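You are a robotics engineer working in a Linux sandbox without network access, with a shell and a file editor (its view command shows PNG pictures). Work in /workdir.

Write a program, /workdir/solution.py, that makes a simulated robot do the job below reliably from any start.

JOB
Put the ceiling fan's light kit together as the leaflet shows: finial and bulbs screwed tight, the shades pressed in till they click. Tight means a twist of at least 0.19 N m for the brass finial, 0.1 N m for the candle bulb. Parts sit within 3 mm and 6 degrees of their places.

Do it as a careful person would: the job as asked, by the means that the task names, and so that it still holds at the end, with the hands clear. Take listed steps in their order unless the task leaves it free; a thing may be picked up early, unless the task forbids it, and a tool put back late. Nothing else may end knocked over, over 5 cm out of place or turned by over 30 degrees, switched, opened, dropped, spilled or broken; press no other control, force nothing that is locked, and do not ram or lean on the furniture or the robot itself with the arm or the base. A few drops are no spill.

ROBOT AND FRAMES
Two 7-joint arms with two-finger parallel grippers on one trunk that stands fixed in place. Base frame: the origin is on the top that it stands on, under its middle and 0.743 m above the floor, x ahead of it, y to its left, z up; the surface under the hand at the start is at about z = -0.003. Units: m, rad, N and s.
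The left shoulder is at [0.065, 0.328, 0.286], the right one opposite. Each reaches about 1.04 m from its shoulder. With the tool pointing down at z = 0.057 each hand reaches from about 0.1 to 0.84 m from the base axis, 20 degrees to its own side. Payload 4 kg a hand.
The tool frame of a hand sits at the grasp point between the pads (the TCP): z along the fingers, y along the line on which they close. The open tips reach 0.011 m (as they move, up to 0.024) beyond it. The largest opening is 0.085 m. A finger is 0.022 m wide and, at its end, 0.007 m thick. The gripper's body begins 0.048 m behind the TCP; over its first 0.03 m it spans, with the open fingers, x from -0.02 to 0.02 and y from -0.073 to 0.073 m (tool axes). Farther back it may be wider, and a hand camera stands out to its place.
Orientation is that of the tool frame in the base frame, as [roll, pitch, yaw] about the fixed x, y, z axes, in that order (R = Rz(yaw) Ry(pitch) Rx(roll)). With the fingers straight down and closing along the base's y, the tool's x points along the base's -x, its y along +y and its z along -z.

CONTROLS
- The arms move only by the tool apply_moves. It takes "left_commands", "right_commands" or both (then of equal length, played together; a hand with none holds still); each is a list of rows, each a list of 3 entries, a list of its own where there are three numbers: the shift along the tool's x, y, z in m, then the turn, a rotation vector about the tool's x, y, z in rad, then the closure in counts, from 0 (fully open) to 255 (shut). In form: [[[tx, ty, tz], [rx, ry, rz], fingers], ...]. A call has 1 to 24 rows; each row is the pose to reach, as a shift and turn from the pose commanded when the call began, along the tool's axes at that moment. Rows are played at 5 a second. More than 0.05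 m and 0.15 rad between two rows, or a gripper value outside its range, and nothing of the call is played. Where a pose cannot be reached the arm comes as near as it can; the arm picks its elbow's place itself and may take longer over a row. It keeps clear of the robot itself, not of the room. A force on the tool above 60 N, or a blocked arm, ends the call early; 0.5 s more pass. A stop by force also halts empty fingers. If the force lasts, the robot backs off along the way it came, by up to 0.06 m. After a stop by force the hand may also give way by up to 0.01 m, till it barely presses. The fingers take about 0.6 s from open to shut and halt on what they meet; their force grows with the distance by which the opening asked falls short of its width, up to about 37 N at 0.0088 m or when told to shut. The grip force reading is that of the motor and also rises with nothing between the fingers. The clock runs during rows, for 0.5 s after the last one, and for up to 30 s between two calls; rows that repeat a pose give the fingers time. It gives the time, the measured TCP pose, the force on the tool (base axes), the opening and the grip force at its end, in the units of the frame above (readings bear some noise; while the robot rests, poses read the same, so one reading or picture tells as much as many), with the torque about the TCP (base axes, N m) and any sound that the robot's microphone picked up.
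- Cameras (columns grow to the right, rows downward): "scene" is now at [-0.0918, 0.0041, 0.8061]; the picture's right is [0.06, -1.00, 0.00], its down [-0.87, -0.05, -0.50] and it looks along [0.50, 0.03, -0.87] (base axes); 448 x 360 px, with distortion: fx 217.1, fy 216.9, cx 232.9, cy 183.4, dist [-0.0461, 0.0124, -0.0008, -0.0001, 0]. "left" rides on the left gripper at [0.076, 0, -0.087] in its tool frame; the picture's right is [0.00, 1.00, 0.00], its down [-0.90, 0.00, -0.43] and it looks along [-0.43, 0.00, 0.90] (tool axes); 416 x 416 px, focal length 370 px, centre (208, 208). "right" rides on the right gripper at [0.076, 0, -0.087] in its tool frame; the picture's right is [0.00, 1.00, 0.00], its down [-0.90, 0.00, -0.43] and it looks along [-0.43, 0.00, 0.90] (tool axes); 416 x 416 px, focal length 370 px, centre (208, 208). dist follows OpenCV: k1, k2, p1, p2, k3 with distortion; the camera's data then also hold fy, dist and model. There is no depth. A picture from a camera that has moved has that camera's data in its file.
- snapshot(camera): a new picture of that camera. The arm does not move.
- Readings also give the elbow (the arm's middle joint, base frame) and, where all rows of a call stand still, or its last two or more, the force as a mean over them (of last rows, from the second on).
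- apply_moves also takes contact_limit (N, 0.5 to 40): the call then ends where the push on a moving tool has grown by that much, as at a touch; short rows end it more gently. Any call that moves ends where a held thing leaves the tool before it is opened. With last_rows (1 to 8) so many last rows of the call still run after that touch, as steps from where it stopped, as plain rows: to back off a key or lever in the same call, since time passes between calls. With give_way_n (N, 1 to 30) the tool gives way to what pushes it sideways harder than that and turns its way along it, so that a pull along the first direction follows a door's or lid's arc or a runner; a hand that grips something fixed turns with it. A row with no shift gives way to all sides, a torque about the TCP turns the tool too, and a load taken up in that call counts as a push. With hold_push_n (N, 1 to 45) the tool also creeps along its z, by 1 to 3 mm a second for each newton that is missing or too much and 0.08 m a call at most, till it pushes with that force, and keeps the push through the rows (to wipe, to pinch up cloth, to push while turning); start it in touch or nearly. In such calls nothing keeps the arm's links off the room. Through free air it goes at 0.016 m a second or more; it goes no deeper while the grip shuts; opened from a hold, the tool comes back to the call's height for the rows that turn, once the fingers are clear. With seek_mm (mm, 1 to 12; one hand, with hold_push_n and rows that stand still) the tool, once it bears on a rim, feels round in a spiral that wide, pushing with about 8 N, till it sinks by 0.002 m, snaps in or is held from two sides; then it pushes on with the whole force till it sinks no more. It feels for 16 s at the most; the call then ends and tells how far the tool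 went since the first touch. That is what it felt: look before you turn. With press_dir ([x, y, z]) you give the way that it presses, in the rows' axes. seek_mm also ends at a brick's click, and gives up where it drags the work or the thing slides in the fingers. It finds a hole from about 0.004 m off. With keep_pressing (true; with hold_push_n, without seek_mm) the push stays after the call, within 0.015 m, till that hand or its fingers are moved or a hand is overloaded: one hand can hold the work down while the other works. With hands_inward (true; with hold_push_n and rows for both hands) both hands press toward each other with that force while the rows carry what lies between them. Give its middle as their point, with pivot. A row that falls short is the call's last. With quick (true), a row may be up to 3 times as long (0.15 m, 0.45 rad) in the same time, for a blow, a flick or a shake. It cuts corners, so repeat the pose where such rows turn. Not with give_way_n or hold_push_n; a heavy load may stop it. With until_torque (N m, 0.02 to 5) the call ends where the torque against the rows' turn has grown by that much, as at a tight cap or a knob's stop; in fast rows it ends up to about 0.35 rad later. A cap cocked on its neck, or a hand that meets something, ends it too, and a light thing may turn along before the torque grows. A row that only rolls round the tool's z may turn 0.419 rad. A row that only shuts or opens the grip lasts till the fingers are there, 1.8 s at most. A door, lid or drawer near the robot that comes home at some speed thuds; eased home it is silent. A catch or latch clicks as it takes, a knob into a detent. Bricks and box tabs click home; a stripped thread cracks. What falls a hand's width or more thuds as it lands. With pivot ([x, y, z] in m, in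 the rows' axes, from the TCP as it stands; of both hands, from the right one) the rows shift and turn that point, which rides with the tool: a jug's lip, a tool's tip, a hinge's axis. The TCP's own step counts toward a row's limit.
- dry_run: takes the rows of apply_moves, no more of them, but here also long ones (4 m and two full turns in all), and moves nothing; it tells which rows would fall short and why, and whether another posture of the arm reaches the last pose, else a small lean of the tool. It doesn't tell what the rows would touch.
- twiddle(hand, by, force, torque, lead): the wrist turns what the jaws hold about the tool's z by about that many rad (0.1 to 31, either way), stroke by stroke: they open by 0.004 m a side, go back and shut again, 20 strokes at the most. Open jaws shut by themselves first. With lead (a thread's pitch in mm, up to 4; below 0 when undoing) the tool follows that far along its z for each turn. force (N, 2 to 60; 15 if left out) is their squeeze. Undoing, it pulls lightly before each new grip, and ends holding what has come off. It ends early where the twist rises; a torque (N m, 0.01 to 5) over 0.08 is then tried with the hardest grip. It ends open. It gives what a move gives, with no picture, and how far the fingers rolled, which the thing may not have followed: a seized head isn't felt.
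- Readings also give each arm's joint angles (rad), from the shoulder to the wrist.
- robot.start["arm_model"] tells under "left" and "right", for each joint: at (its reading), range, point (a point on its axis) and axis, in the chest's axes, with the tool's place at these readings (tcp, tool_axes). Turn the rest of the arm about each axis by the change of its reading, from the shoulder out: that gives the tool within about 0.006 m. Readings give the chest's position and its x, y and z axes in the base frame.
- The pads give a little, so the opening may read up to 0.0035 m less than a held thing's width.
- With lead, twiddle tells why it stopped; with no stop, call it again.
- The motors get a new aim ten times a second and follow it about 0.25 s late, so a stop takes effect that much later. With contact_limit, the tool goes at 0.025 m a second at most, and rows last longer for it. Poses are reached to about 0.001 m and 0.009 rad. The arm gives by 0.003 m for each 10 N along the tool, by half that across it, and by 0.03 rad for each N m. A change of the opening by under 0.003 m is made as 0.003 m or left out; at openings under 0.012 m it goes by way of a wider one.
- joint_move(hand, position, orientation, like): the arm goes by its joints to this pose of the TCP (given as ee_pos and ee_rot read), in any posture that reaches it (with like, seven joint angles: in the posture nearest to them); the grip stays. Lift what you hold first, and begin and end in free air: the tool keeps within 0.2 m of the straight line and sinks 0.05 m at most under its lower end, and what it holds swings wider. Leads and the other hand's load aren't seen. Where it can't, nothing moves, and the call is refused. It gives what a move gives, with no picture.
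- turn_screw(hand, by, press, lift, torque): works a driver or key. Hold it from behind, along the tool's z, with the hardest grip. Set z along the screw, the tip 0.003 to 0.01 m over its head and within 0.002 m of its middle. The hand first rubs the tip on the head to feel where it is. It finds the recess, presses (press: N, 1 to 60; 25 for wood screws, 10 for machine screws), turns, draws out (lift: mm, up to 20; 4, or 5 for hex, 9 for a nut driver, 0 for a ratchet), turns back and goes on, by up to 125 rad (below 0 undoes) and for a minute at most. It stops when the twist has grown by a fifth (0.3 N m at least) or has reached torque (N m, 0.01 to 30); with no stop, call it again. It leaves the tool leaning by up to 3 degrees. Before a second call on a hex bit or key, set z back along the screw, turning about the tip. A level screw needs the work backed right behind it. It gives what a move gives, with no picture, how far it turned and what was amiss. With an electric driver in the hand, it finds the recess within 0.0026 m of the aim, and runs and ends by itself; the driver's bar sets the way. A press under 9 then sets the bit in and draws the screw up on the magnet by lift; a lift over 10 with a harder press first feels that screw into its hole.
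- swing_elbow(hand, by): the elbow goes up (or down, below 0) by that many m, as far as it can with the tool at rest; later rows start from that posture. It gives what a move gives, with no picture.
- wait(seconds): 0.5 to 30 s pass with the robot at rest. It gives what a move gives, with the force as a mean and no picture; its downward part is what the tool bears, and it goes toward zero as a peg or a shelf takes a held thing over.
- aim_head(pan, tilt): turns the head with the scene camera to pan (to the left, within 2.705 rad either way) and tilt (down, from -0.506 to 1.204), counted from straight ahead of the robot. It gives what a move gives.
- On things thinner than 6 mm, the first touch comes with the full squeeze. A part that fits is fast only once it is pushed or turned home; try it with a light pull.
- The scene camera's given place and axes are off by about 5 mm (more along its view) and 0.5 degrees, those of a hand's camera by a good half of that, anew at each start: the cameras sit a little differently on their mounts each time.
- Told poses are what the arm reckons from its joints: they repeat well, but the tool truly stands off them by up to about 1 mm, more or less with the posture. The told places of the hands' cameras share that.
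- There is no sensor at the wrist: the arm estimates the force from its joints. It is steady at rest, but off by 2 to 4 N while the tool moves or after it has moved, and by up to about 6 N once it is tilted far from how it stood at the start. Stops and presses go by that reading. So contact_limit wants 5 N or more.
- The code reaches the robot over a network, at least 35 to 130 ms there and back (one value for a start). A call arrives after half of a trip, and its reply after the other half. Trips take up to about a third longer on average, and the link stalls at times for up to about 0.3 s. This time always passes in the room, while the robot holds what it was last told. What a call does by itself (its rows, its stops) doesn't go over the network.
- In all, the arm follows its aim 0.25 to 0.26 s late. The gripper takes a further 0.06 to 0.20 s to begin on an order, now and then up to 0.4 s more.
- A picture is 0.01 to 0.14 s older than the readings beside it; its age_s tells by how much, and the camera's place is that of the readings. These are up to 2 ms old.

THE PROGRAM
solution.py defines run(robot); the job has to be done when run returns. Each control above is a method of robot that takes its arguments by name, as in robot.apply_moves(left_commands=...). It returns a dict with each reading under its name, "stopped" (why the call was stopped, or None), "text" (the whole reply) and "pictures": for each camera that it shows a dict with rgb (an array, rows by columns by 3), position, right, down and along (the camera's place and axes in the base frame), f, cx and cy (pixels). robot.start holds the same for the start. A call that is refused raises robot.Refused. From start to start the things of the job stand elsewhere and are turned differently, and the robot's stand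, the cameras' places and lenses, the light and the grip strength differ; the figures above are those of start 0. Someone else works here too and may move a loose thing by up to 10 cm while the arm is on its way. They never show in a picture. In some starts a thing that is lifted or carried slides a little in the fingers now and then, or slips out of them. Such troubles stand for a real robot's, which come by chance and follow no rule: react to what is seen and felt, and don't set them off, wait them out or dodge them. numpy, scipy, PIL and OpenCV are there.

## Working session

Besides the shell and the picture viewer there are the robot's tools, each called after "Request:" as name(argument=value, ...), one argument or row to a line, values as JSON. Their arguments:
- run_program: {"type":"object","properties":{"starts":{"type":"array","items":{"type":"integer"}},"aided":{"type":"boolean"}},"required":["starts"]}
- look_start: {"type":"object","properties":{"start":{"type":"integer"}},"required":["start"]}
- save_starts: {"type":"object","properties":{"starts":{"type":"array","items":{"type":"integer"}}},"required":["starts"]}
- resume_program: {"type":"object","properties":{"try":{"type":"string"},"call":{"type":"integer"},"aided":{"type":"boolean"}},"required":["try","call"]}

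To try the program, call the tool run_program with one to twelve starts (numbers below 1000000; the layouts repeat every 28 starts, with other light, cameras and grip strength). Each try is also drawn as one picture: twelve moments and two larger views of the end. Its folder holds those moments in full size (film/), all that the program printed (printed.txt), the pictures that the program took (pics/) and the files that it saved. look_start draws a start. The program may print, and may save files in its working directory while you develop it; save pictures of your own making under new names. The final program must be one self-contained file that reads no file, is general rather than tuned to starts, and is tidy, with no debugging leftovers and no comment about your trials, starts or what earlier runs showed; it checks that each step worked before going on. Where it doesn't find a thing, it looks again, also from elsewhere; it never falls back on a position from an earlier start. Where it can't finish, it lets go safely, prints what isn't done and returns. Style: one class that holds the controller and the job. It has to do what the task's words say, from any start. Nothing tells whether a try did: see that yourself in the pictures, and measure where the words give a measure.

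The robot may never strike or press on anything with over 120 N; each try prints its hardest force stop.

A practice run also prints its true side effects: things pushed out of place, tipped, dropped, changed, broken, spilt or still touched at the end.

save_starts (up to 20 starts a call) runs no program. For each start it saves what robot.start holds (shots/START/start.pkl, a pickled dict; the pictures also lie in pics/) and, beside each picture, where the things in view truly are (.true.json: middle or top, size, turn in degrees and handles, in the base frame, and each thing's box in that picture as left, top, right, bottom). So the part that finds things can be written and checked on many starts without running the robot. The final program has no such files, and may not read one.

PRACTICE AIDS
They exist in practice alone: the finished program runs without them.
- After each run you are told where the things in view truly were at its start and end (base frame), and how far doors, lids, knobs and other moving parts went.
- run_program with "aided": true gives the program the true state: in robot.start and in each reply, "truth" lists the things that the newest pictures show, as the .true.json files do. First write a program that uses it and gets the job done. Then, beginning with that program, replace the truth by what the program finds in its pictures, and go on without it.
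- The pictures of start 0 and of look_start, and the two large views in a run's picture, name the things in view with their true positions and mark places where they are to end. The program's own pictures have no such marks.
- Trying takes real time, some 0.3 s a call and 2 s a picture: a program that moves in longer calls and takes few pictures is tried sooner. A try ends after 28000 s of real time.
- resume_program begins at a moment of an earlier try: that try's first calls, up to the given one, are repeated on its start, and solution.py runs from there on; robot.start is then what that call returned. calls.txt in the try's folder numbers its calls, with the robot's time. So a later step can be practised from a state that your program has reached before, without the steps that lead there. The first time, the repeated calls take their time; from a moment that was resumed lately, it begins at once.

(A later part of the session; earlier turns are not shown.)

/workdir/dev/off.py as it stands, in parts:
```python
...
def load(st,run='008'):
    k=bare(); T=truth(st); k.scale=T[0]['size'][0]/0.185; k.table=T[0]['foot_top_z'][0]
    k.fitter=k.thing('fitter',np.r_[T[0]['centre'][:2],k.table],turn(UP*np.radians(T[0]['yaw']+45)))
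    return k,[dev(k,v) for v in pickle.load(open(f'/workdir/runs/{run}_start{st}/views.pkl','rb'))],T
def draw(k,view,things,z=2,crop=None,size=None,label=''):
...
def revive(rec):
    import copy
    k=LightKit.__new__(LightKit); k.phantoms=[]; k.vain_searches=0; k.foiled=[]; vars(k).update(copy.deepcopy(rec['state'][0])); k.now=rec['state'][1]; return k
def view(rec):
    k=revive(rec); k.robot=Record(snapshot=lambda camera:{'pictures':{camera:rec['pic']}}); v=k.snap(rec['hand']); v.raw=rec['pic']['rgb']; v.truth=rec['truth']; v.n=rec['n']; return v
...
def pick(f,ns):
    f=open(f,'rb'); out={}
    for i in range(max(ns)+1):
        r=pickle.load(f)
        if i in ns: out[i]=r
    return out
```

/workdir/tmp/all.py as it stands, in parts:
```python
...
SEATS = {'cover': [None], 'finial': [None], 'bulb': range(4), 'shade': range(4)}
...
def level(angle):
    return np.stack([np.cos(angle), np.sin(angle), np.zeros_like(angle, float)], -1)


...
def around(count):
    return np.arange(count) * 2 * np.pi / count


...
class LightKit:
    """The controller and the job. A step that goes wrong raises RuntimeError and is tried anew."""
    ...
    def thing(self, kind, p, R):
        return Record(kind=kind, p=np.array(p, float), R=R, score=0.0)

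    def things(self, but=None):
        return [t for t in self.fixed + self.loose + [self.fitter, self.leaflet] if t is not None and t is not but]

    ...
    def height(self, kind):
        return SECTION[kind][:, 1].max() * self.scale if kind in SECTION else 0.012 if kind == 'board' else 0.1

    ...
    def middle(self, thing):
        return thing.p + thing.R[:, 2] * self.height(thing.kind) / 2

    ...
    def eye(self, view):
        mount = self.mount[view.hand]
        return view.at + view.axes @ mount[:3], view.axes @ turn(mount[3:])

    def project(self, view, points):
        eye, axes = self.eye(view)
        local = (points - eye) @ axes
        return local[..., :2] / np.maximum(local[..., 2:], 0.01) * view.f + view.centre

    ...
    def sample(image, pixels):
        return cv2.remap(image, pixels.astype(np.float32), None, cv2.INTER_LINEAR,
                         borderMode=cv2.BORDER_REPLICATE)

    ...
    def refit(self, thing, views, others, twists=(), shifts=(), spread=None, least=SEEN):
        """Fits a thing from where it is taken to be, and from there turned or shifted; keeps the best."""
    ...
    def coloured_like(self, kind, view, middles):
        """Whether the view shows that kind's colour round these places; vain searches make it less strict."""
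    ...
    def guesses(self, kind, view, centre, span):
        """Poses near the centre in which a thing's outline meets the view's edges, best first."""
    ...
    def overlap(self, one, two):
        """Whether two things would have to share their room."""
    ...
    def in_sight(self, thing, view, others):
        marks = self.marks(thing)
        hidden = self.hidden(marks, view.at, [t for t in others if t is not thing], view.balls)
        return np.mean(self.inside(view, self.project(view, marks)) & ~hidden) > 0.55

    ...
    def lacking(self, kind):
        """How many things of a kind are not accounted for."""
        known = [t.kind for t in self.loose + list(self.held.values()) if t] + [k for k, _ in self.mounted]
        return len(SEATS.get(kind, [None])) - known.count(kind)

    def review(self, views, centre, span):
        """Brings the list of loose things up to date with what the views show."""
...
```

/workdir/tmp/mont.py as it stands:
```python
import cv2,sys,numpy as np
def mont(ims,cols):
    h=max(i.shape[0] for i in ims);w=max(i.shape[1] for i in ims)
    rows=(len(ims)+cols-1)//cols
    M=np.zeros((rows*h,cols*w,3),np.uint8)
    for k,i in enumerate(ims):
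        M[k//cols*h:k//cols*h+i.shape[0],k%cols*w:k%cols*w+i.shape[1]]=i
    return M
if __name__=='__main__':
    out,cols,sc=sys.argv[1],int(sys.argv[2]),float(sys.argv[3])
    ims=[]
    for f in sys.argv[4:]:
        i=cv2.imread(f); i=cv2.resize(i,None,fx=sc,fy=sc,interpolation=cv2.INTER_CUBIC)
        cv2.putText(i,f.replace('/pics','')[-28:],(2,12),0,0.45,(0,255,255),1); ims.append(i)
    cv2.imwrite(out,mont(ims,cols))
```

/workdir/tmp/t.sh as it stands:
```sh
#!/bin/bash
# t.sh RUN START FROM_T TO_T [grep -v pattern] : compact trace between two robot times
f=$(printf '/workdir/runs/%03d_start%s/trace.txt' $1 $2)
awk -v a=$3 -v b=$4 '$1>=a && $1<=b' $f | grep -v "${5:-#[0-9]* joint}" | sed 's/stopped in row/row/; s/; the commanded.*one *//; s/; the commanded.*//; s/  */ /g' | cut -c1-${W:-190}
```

View /workdir/tmp/v.png

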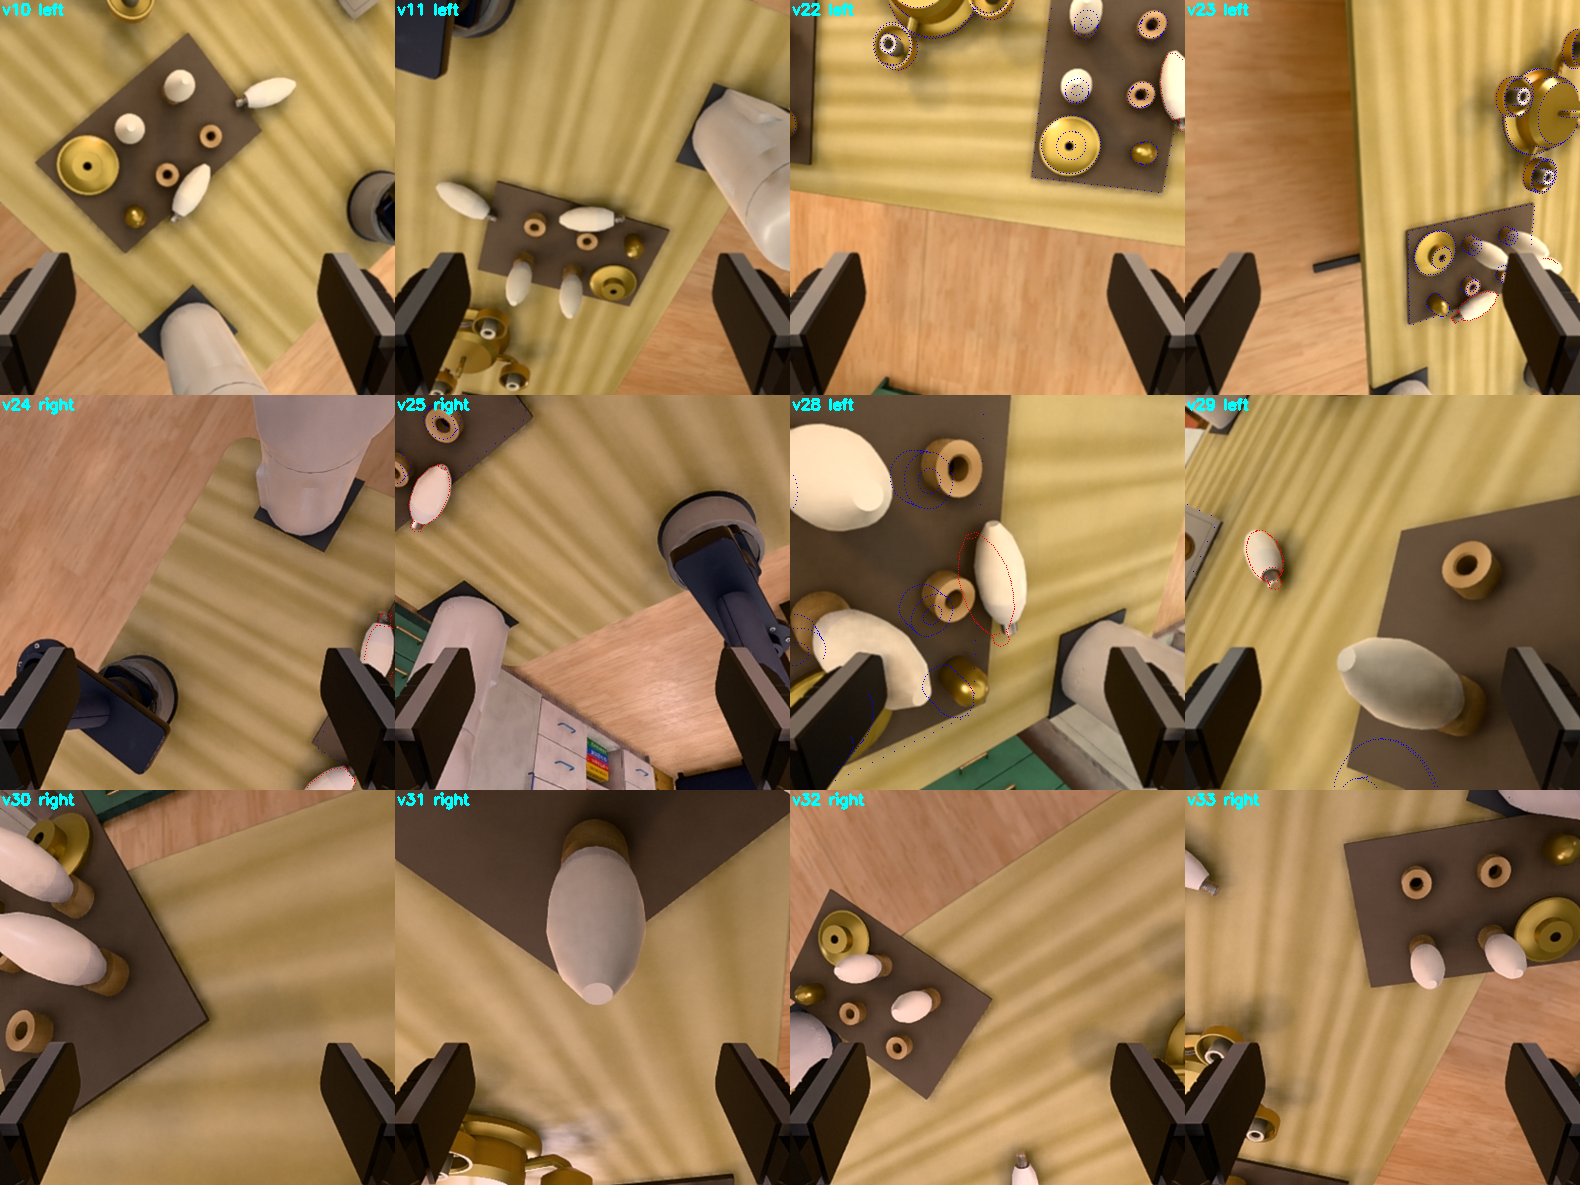

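```bash
cd /workdir && cat > tmp/y2.py <<'E'
exec(open('/workdir/dev/off.py').read())
np.set_printoptions(precision=3)
R=pick('runs/059_start296/views.pkl',[10,11,12,22,23,32,33])
k=revive(R[12]); k.loose=[t for t in k.loose if t.kind in('board','cover')]
for ns in ((10,11),(22,23)):
  vs=[view(R[n]) for n in ns]
  for xy in ((0.324,0.21),(0.324,0.137)):
    t=k.thing('bulb',[*xy,0.046-k.height('bulb')/2],np.eye(3)); print('refit',k.refit(t,vs,k.things()),'%.2f'%t.score,[k.overlap(t,o) for o in k.things()])
    for v in vs:
        px=k.project(v,k.middle(t)[None,None]+0.007*level(around(7))); rgb=k.sample(v.rgb,px)
        print('  ',v.n,np.median(rgb[0],0),'%.2f'%np.median(rgb[...,2]/(rgb.max(2)+1)),k.coloured_like('bulb',v,k.middle(t)[None]),k.in_sight(t,v,k.things()))
  for v in vs:
    g=k.guesses('bulb',v,np.array([0.2,0.2,0]) if ns[0]==10 else np.array([.42,.35,0]),0.24); print(v.n,len(g),[(i,k.middle(t)) for i,t in enumerate(g) if t.R[2,2]>0.9][:5])
k=revive(R[33]); vs=[view(R[n]) for n in (32,33)]
for v in vs:
    for t in k.guesses('board',v,np.array([0.3239,0.2724,0]),0.24)[:3]:
        p=t.p.copy(); k.refit(t,vs,k.things(),least=0); print(v.n,p,t.p,t.R[:,0],'%.2f'%t.score,[o.kind for o in k.things() if k.overlap(t,o)],[k.coloured_like('board',w,k.middle(t)[None]) for w in vs])
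E
python3 tmp/y2.py
```

```text
refit True 0.60 [False, False, False, False, False, False, False]
   10 [217.881 197.566 164.97 ] 0.74 [ True] True
   11 [178.902 160.677 132.936] 0.73 [ True] True
refit True 0.58 [False, False, False, False, False, False, False]
   10 [207.065 179.954 146.081] 0.71 [ True] True
   11 [188.778 168.805 139.097] 0.73 [ True] True
10 806 [(1, array([0.326, 0.137, 0.044])), (2, array([0.323, 0.209, 0.044])), (22, array([0.254, 0.062, 0.044])), (48, array([0.272, 0.41 , 0.044])), (75, array([-0.037,  0.107,  0.044]))]
11 774 [(10, array([0.323, 0.137, 0.044])), (22, array([0.323, 0.212, 0.044])), (43, array([0.317, 0.137, 0.044])), (77, array([0.317, 0.209, 0.044])), (242, array([0.194, 0.212, 0.044]))]
refit True 0.59 [False, False, False, False, False, False, False]
   22 [236.039 214.505 178.813] 0.75 [ True] True
   23 [191.899 164.99  131.748] 0.68 [False] False
refit True 0.62 [False, False, False, False, False, False, False]
   22 [224.533 199.976 161.284] 0.70 [ True] False
   23 [188.083 160.92  126.113] 0.67 [False] True
22 381 [(0, array([0.327, 0.209, 0.044])), (7, array([0.324, 0.14 , 0.044])), (12, array([0.645, 0.497, 0.044])), (13, array([0.213, 0.416, 0.044])), (153, array([0.195, 0.437, 0.044]))]
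23 840 [(73, array([0.321, 0.2  , 0.044])), (147, array([0.543, 0.164, 0.044])), (173, array([0.303, 0.173, 0.044])), (179, array([0.297, 0.116, 0.044])), (207, array([0.327, 0.134, 0.044]))]
32 [ 0.198  0.332 -0.002] [ 0.197  0.332 -0.002] [0.892 0.452 0.   ] 0.71 [] [array([ True]), array([ True])]
32 [ 0.198  0.332 -0.002] [ 0.197  0.332 -0.002] [0.892 0.451 0.   ] 0.71 [] [array([ True]), array([ True])]
32 [ 0.198  0.332 -0.002] [ 0.197  0.332 -0.002] [0.892 0.452 0.   ] 0.71 [] [array([ True]), array([ True])]
33 [ 0.198  0.332 -0.002] [ 0.197  0.332 -0.002] [0.892 0.452 0.   ] 0.71 [] [array([ True]), array([ True])]
33 [ 0.198  0.332 -0.002] [ 0.197  0.332 -0.002] [0.892 0.451 0.   ] 0.71 [] [array([ True]), array([ True])]
33 [ 0.198  0.332 -0.002] [ 0.197  0.332 -0.002] [0.892 0.452 0.   ] 0.71 [] [array([ True]), array([ True])]
```

```bash
cd /workdir && cat > tmp/y3.py <<'E'
exec(open('/workdir/dev/off.py').read())
np.set_printoptions(precision=3)
R=pick('runs/059_start296/views.pkl',[10,11,12,22,23,32,33])
o=LightKit.overlap; r=LightKit.refit
for ns,c,kind in (((10,11),(0.2,0.2),'bulb'),((32,33),(0.3239,0.2724),'board')):
    k=revive(R[ns[1]]); vs=[view(R[n]) for n in ns]
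    def ov(k,a,b):
        x=o(k,a,b)
        if x and a.kind==kind and ov.n<8: ov.n+=1; print('   overlap',k.middle(a),a.R[:,2],b.kind,k.middle(b),b.R[:,2])
        return x
    def rf(k,t,*a,**kw):
        m=k.middle(t); x=r(k,t,*a,**kw)
        if t.kind==kind and x: print('   refit',m,'->',k.middle(t),t.R[:,2],'%.2f'%t.score,[(k.coloured_like(kind,v,k.middle(t)[None])[0],k.in_sight(t,v,k.things())) for v in vs])
        return x
    ov.n=0; LightKit.overlap=ov; LightKit.refit=rf
    k.review(vs,np.r_[c,k.table],0.24); print([(t.kind,k.middle(t)) for t in k.loose if t.kind!='shade'])
E
python3 tmp/y3.py | sed 's/np.True_/T/g; s/np.False_/F/g'
```

```text
   refit [0.218 0.206 0.018] -> [0.218 0.206 0.017] [ 0.349 -0.937  0.02 ] 0.57 [(T, T), (T, T)]
   refit [0.218 0.206 0.017] -> [0.218 0.206 0.017] [ 0.35  -0.936  0.023] 0.57 [(T, T), (T, T)]
   refit [0.326 0.137 0.044] -> [0.324 0.138 0.043] [0.084 0.004 0.996] 0.58 [(T, T), (T, T)]
   refit [0.324 0.138 0.043] -> [0.324 0.138 0.043] [ 0.122 -0.002  0.993] 0.60 [(T, T), (T, T)]
   refit [0.323 0.209 0.044] -> [0.323 0.211 0.043] [ 0.057 -0.008  0.998] 0.58 [(T, T), (T, T)]
   refit [0.323 0.211 0.043] -> [0.324 0.211 0.042] [0.106 0.012 0.994] 0.58 [(T, T), (T, T)]
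   refit [0.242 0.05  0.018] -> [0.247 0.046 0.011] [-0.392 -0.918  0.066] 0.60 [(T, T), (T, T)]
   refit [0.247 0.046 0.011] -> [0.247 0.046 0.009] [-0.393 -0.908  0.146] 0.61 [(T, T), (T, T)]
   refit [0.215 0.2   0.022] -> [0.216 0.201 0.023] [-0.531  0.742  0.409] 0.30 [(T, T), (T, T)]
   refit [0.216 0.201 0.023] -> [0.22  0.196 0.017] [-0.373  0.925 -0.073] 0.45 [(T, T), (T, T)]
   refit [0.236 0.044 0.022] -> [0.237 0.044 0.023] [-0.073  0.882  0.465] 0.35 [(T, T), (T, T)]
   refit [0.237 0.044 0.023] -> [0.237 0.044 0.023] [-0.071  0.882  0.466] 0.35 [(T, T), (T, T)]
   overlap [0.362 0.14  0.018] [-1.  0.  0.] board [0.289 0.196 0.003] [0. 0. 1.]
   refit [0.215 0.203 0.022] -> [0.215 0.201 0.022] [ 0.013  0.947 -0.322] 0.30 [(T, T), (T, T)]
   refit [0.215 0.201 0.022] -> [0.217 0.204 0.017] [-0.199  0.979 -0.051] 0.41 [(T, T), (T, T)]
   overlap [0.356 0.218 0.022] [-0.892 -0.19  -0.41 ] board [0.289 0.196 0.003] [0. 0. 1.]
   overlap [0.344 0.14  0.022] [0.912 0.    0.41 ] board [0.289 0.196 0.003] [0. 0. 1.]
   overlap [0.344 0.215 0.022] [0.892 0.19  0.41 ] board [0.289 0.196 0.003] [0. 0. 1.]
   overlap [0.338 0.14  0.022] [-0.892 -0.19   0.41 ] board [0.289 0.196 0.003] [0. 0. 1.]
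   overlap [0.359 0.137 0.018] [0.978 0.208 0.   ] board [0.289 0.196 0.003] [0. 0. 1.]
   overlap [0.092 0.305 0.022] [0.738 0.536 0.41 ] column [0.06  0.33  0.159] [0. 0. 1.]
   overlap [0.324 0.138 0.043] [ 0.122 -0.002  0.993] board [0.289 0.196 0.003] [0. 0. 1.]
[('board', array([0.289, 0.196, 0.003])), ('cover', array([0.323, 0.273, 0.015])), ('bulb', array([0.247, 0.046, 0.009])), ('bulb', array([0.218, 0.206, 0.017])), ('finial', array([0.241, 0.274, 0.019]))]
   refit [0.198 0.332 0.004] -> [0.197 0.332 0.004] [0. 0. 1.] 0.71 [(T, F), (T, F)]
   refit [0.216 0.29  0.004] -> [0.217 0.293 0.004] [0. 0. 1.] 0.56 [(T, F), (T, F)]
   overlap [0.132 0.302 0.004] [0. 0. 1.] column [0.06  0.33  0.159] [0. 0. 1.]
   overlap [0.558 0.152 0.004] [0. 0. 1.] fitter [0.515 0.089 0.048] [0. 0. 1.]
   refit [0.228 0.326 0.004] -> [0.228 0.324 0.004] [0. 0. 1.] 0.40 [(T, F), (T, F)]
   refit [0.186 0.302 0.004] -> [0.189 0.304 0.004] [0. 0. 1.] 0.43 [(T, F), (T, F)]
   overlap [0.552 0.14  0.004] [0. 0. 1.] fitter [0.515 0.089 0.048] [0. 0. 1.]
   overlap [0.12  0.272 0.004] [0. 0. 1.] column [0.06  0.33  0.159] [0. 0. 1.]
   overlap [0.15  0.266 0.004] [0. 0. 1.] column [0.06  0.33  0.159] [0. 0. 1.]
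   refit [0.198 0.332 0.004] -> [0.197 0.332 0.004] [0. 0. 1.] 0.71 [(T, F), (T, F)]
   refit [0.216 0.29  0.004] -> [0.217 0.293 0.004] [0. 0. 1.] 0.58 [(T, F), (T, F)]
   overlap [0.198 0.332 0.004] [0. 0. 1.] cover [0.196 0.414 0.015] [ 0.036 -0.05   0.998]
   overlap [0.132 0.302 0.004] [0. 0. 1.] column [0.06  0.33  0.159] [0. 0. 1.]
   overlap [0.558 0.152 0.004] [0. 0. 1.] fitter [0.515 0.089 0.048] [0. 0. 1.]
   refit [0.228 0.326 0.004] -> [0.228 0.324 0.004] [0. 0. 1.] 0.41 [(T, F), (T, F)]
   refit [0.186 0.302 0.004] -> [0.189 0.304 0.004] [0. 0. 1.] 0.44 [(T, F), (T, F)]
[('bulb', array([0.246, 0.047, 0.011])), ('bulb', array([0.255, 0.296, 0.048])), ('bulb', array([0.223, 0.361, 0.051])), ('cover', array([0.196, 0.414, 0.015])), ('finial', array([0.193, 0.264, 0.019]))]
```

```bash
cd /workdir && ls runs/059_start296 | grep -v state; cat > tmp/y4.py <<'E'
exec(open('/workdir/dev/off.py').read())
for d in sorted(glob.glob('runs/04[6-9]_*')+glob.glob('runs/05*')):
    if not os.path.exists(d+'/trace.txt'): continue
    L=open(d+'/trace.txt').read().splitlines()
    if not L or '>get_ready' not in L[0]: continue
    e=next((i for i,l in enumerate(L) if 'STEP' in l),None)
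    if e is None: continue
    n=sum('snap' in l for l in L[:e]); k=LightKit.__new__(LightKit); vars(k).update(pickle.load(open(d+'/state%s.pkl'%L[e].split()[5],'rb')))
    print(d[6:8]+':'+d[14:],(n-10)//2,*[x for x in ['board',*SEATS] for _ in range(k.lacking(x))],end=' | ')
E
python3 tmp/y4.py; echo; echo == 297; grep -n -m1 -B14 -A3 "not between" runs/059_start297/trace.txt | grep -v " off " | sed 's/stopped in row/row/; s/; the commanded.*//; s/  */ /g' | cut -c1-170;  echo == 280; grep -n -m1 -B150 "does not go in" runs/059_start280/trace.txt | grep "plans\|measure_load\|has_dropped\|gauge" | sed 's/stopped in row/row/; s/; the commanded.*//; s/  */ /g' | cut -c1-170
```

```text
calls.txt
film
film.png
joints.txt
pics
printed.txt
solution.py
trace.txt
views.pkl
46:29 1 | 46:32 2 | 46:35 1 | 46:42 4 | 46:43 3 | 46:44 1 | 46:61 1 | 46:64 1 | 46:65 1 | 46:69 1 | 46:86 1 | 49:18 2 | 49:19 1 | 49:20 2 | 49:21 1 | 49:22 1 | 49:23 8 shade | 49:24 1 | 49:25 1 | 49:26 5 | 49:42 2 | 49:43 3 | 52:110 6 | 52:138 2 | 52:151 2 | 52:166 2 | 52:26 2 | 52:45 2 | 52:48 5 | 52:54 2 | 52:55 2 | 52:68 4 | 52:82 2 | 53:110 2 | 53:166 2 | 53:179 2 | 53:194 2 | 53:222 2 | 53:26 2 | 53:34 2 | 53:38 2 | 53:48 3 | 53:54 2 | 53:76 5 | 54:280 2 | 54:281 2 | 54:282 2 | 54:283 2 | 54:284 3 | 54:285 2 | 54:287 4 | 54:288 3 | 54:289 2 | 54:293 2 | 54:294 7 | 54:295 2 | 59:280 2 | 59:292 4 | 59:296 9 bulb bulb | 59:297 2 | 59:298 2 | 59:299 2 | 59:300 3 | 59:301 2 | 59:302 2 | 59:303 5 | 59:304 2 | 59:305 5 | 
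== 297
134- 242.7 60 #83 joint r [0.179, 0.2371, 0.0897] dq 0.01 q[ 1.13 0.7 0.01 1.9 -1.48 0.45 -2.56] 
135- 242.7 60 snap right v24 [0.125 0.162 0.158] [ 0.21 0.66 -0.72]
136- 242.7 60 refit <finial [0.1693 0.2906 0.0187] [0. 0.02 1. ] 0.74> [v23 v24] True
137- 242.7 60 refit <finial [0.1693 0.2906 0.0188] [0.01 0.02 1. ] 0.74> [v23 v24] True
138- 242.7 61 plans <finial [0.1693 0.2906 0.0188] [0.01 0.02 1. ] 0.74> 2 [plan(17.4 right direct=True z=[-0.09 0.31 -0.95] lean=20)]
139- 244.6 61 #85 apply r [0.1789, 0.2372, 0.0895] F[-0.3, 1.2, -2.1] M0.32 w0.0304 rows2 
140- 248.6 61 #86 joint r [0.1753, 0.2676, 0.088] dq 0.02 q[ 1.3 0.76 0.02 1.55 -0.34 0.59 -2.33] 
141- 248.6 61 snap right v25 [0.201 0.171 0.145] [-0.19 0.67 -0.72]
142- 248.6 61 refit <finial [0.1689 0.2903 0.0184] [-0. 0.01 1. ] 0.75> [v23 v24 v25] True
143- 249.8 61 #88 apply r [0.1742, 0.2701, 0.0727] F[-1.1, 0.2, -1.4] M0.0 w0.0304 rows1 
144- 252.3 61 #89 apply r [0.17, 0.2853, 0.03] F[-1.4, 0.7, -0.6] M0.02 w0.0304 rows9 
145- 253.5 61 #90 apply r [0.1701, 0.2852, 0.0307] F[-1.5, 0.1, -0.7] M0.0 w0.0244 rows2 
146- 254.6 61 #91 apply r [0.1702, 0.2851, 0.0359] F[-1.3, 0.0, -2.4] M0.03 w0.0244 rows2 
147- 256.0 61 #92 apply r [0.17, 0.2854, 0.0879] F[-1.2, -0.4, -0.4] M-0.05 w0.0 rows5 row 5 (right hand): the held thing left the tool
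148: 256.0 61 !move RuntimeError('the finial is not between the fingers')
149- 256.0 61 !fetch RuntimeError('the finial is not between the fingers')
150- 256.0 61 >take_stock
151- 256.0 61 >withdraw
== 280
175- 327.4 64 gauge <finial [0.4334 0.0106 0.0902] [0. 0. 1.] 0.27> None [v30] -> False
190- 349.3 68 measure_load right [v31 v32 v33] -> <finial [0.4333 0.0119 0.1093] [-0.01 0.02 1. ] 0.60>
197- 355.4 68 has_dropped <finial [0.4316 0.0129 0.0901] [-0. 0.01 1. ] 0.00> None -> True
200- 355.4 68 gauge <finial [0.43 0.0126 0.0903] [-0. 0. 1.] 0.24> None [v34] -> False
207- 360.1 68 has_dropped <finial [0.4305 0.0139 0.09 ] [ 0. -0. 1.] 0.00> None -> True
210- 360.1 68 gauge <finial [0.4298 0.0132 0.0906] [ 0. -0. 1.] 0.19> None [v35] -> False
216- 365.0 68 has_dropped <finial [0.4293 0.0149 0.0897] [-0. 0. 1.] 0.00> None -> True
219- 365.0 69 gauge <finial [0.4288 0.0138 0.0902] [-0. 0. 1.] 0.34> None [v36] -> False
226- 369.8 69 has_dropped <finial [0.4272 0.0139 0.0898] [0. 0.01 1. ] 0.00> None -> True
229- 369.8 69 gauge <finial [0.4265 0.0133 0.0903] [0. 0.01 1. ] 0.23> None [v37] -> False
236- 374.5 69 has_dropped <finial [0.4264 0.0115 0.0898] [ 0. -0. 1.] 0.00> None -> True
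239- 374.5 69 gauge <finial [0.4253 0.0109 0.0901] [ 0. -0. 1.] 0.24> None [v38] -> False
246- 379.1 69 has_dropped <finial [0.4258 0.01 0.0895] [0. 0. 1.] 0.00> None -> True
249- 379.1 69 gauge <finial [0.4243 0.0102 0.0909] [0. 0. 1.] 0.25> None [v39] -> False
257- 383.8 69 has_dropped <finial [0.4251 0.01 0.0894] [ 0.01 -0.01 1. ] 0.00> None -> True
260- 383.8 70 gauge <finial [0.4231 0.0104 0.0793] [ 0.01 -0.01 1. ] 0.29> None [v40] -> False
277- 408.8 73 measure_load right [v41 v42 v43] -> <finial [0.4216 0.0138 0.1083] [ 0.28 -0.28 0.92] 0.61>
282- 416.5 73 has_dropped <finial [0.4248 0.0116 0.095 ] [-0.01 0. 1. ] 0.00> None -> False
289- 420.4 73 has_dropped <finial [0.4235 0.0146 0.0937] [-0. -0. 1.] 0.00> None -> False
295- 424.2 73 has_dropped <finial [0.4218 0.0117 0.0941] [-0.01 0. 1. ] 0.00> None -> False
303- 428.0 73 has_dropped <finial [0.4234 0.0084 0.0951] [-0.01 0. 1. ] 0.00> None -> False
310- 431.8 73 has_dropped <finial [0.4271 0.0083 0.095 ] [-0. 0. 1.] 0.00> None -> False
317- 437.2 73 has_dropped <finial [0.4277 0.012 0.0952] [-0. 0. 1.] 0.00> None -> False
323- 441.0 74 has_dropped <finial [0.4268 0.0135 0.0953] [-0. 0. 1.] 0.00> None -> False
```

```bash
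cd /workdir && W=150 tmp/t.sh 59 280 290 330 "off\|#[0-9]* joint" | cut -d' ' -f2- | tail -24; cat tmp/sv.py; cat > tmp/y5.py <<'E'
exec(open('/workdir/dev/off.py').read())
ns=[28,30,32,34]
R=pick('runs/059_start280/views.pkl',ns); ims=[];raw=[]
for n in ns:
    k=revive(R[n]); v=view(R[n]); t=k.load('right'); raw.append(draw(k,v,[],4,(k.middle(t),0.045),380,'v%d'%n)); ims.append(draw(k,v,[t,k.fitter],4,(k.middle(t),0.045),380))
cv2.imwrite('tmp/v.png',np.vstack([np.hstack(raw),np.hstack(ims)]))
E
python3 tmp/y5.py
```

```text
290.3 60 #95 apply r [0.3028, 0.2501, 0.147] F[1.3, -1.5, -1.7] M-0.11 w0.0243 rows12 
293.3 60 #96 apply r [0.4252, 0.2117, 0.2355] F[0.5, -0.8, -2.0] M-0.1 w0.0243 rows12 
296.3 60 #97 apply r [0.4363, 0.1227, 0.2017] F[0.5, -0.1, 0.6] M0.02 w0.024 rows12 
299.3 60 #98 apply r [0.4231, 0.0243, 0.1709] F[-1.4, -0.4, -3.1] M0.19 w0.024 rows12 
307.0 60 snap left v26 [0.52 0.262 0.326] [-0.22 -0.66 -0.72]
307.0 60 fitter <fitter [0.4352 0.0109 0.0488] [0.68 0.73 0. ] 0.72> [v26] [ 0. -0. -0.1]
308.5 60 #101 apply r [0.4221, 0.0235, 0.1108] F[-1.9, 0.2, -3.1] M0.37 w0.024 rows3 
311.1 61 snap left v27 [0.605 0.13 0.315] [-0.56 -0.41 -0.72]
321.3 61 snap left v28 [0.347 0.28 0.189] [ 0.3 -0.91 -0.29]
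321.3 61 snap right v29 [0.402 0.042 0.223] [ 0.35 -0.35 -0.87]
321.3 62 fitter <fitter [0.4348 0.0104 0.0486] [0.68 0.73 0. ] 0.70> [v27 v28 v29] [-0.4 -0.3 -0. ] [ 0.9 0.5 -0.6] [-0.5 -0.3 0.6]
321.3 63 refit <finial [0.4342 0.0112 0.1091] [-0.02 0.02 1. ] 0.60> [v27 v28 v29] True
321.3 63 refit <finial [0.4342 0.0109 0.1089] [-0.01 0.02 1. ] 0.59> [v27 v28 v29] True
321.3 64 refit <finial [0.4342 0.0107 0.1088] [0.01 0. 1. ] 0.59> [v27 v28 v29] True
321.3 64 measure_load right [v27 v28 v29] -> <finial [0.4341 0.0109 0.1086] [0. 0. 1.] 0.59>
324.9 64 #108 apply r [0.4227, 0.0238, 0.1029] F[-1.6, -0.6, -1.5] M0.33 w0.024 rows1 
325.7 64 #109 apply r [0.4226, 0.023, 0.099] F[0.3, 0.3, -1.9] M0.07 w0.024 rows1 
327.4 64 #110 apply r [0.4228, 0.0233, 0.0917] F[-0.2, 0.3, -0.5] M0.28 w0.024 rows4 row 4 (right hand): the force on the tool changed by as much as 
327.4 64 has_dropped <finial [0.4349 0.0104 0.0892] [-0. 0. 1.] 0.00> None -> True
327.4 64 snap left v30 [0.348 0.28 0.189] [ 0.3 -0.91 -0.29]
327.4 64 fitter <fitter [0.4334 0.0107 0.0495] [0.68 0.73 0. ] 0.62> [v30] [ 0. -0. -0.2]
327.4 64 gauge <finial [0.4334 0.0106 0.0902] [0. 0. 1.] 0.27> None [v30] -> False
328.8 64 #112 apply r [0.4228, 0.0226, 0.1039] F[-1.4, 0.0, -2.1] M0.22 w0.024 rows2 
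329.6 64 #113 apply r [0.4215, 0.0244, 0.1113] F[-0.7, 1.7, -1.1] M-0.09 w0.024 rows1 
# sv.py RUN START cols zoom n1 n2 ... : views with the beliefs held at the NEXT snapshot (suffix 'b' = before, 'r' = raw)
exec(open('/workdir/dev/off.py').read())
S=stream(rundir(sys.argv[1],sys.argv[2])+'/views.pkl'); ims=[]
for a in sys.argv[5:]:
    n=int(a.rstrip('br')); v=view(S[n]); k=revive(S[n if a[-1]=='b' else min(n+1,len(S)-1)]); k.now=S[n]['state'][1]
    T=[] if a[-1]=='r' else [t for t in k.things() if t.kind not in('mast','column')]+[k.load(h) for h in HANDS if k.held[h]]
    ims.append(draw(k,v,T,float(sys.argv[4]),label=f'v{n} {v.hand}'))
cv2.imwrite('/workdir/tmp/v.png',mont(ims,int(sys.argv[3])))
```

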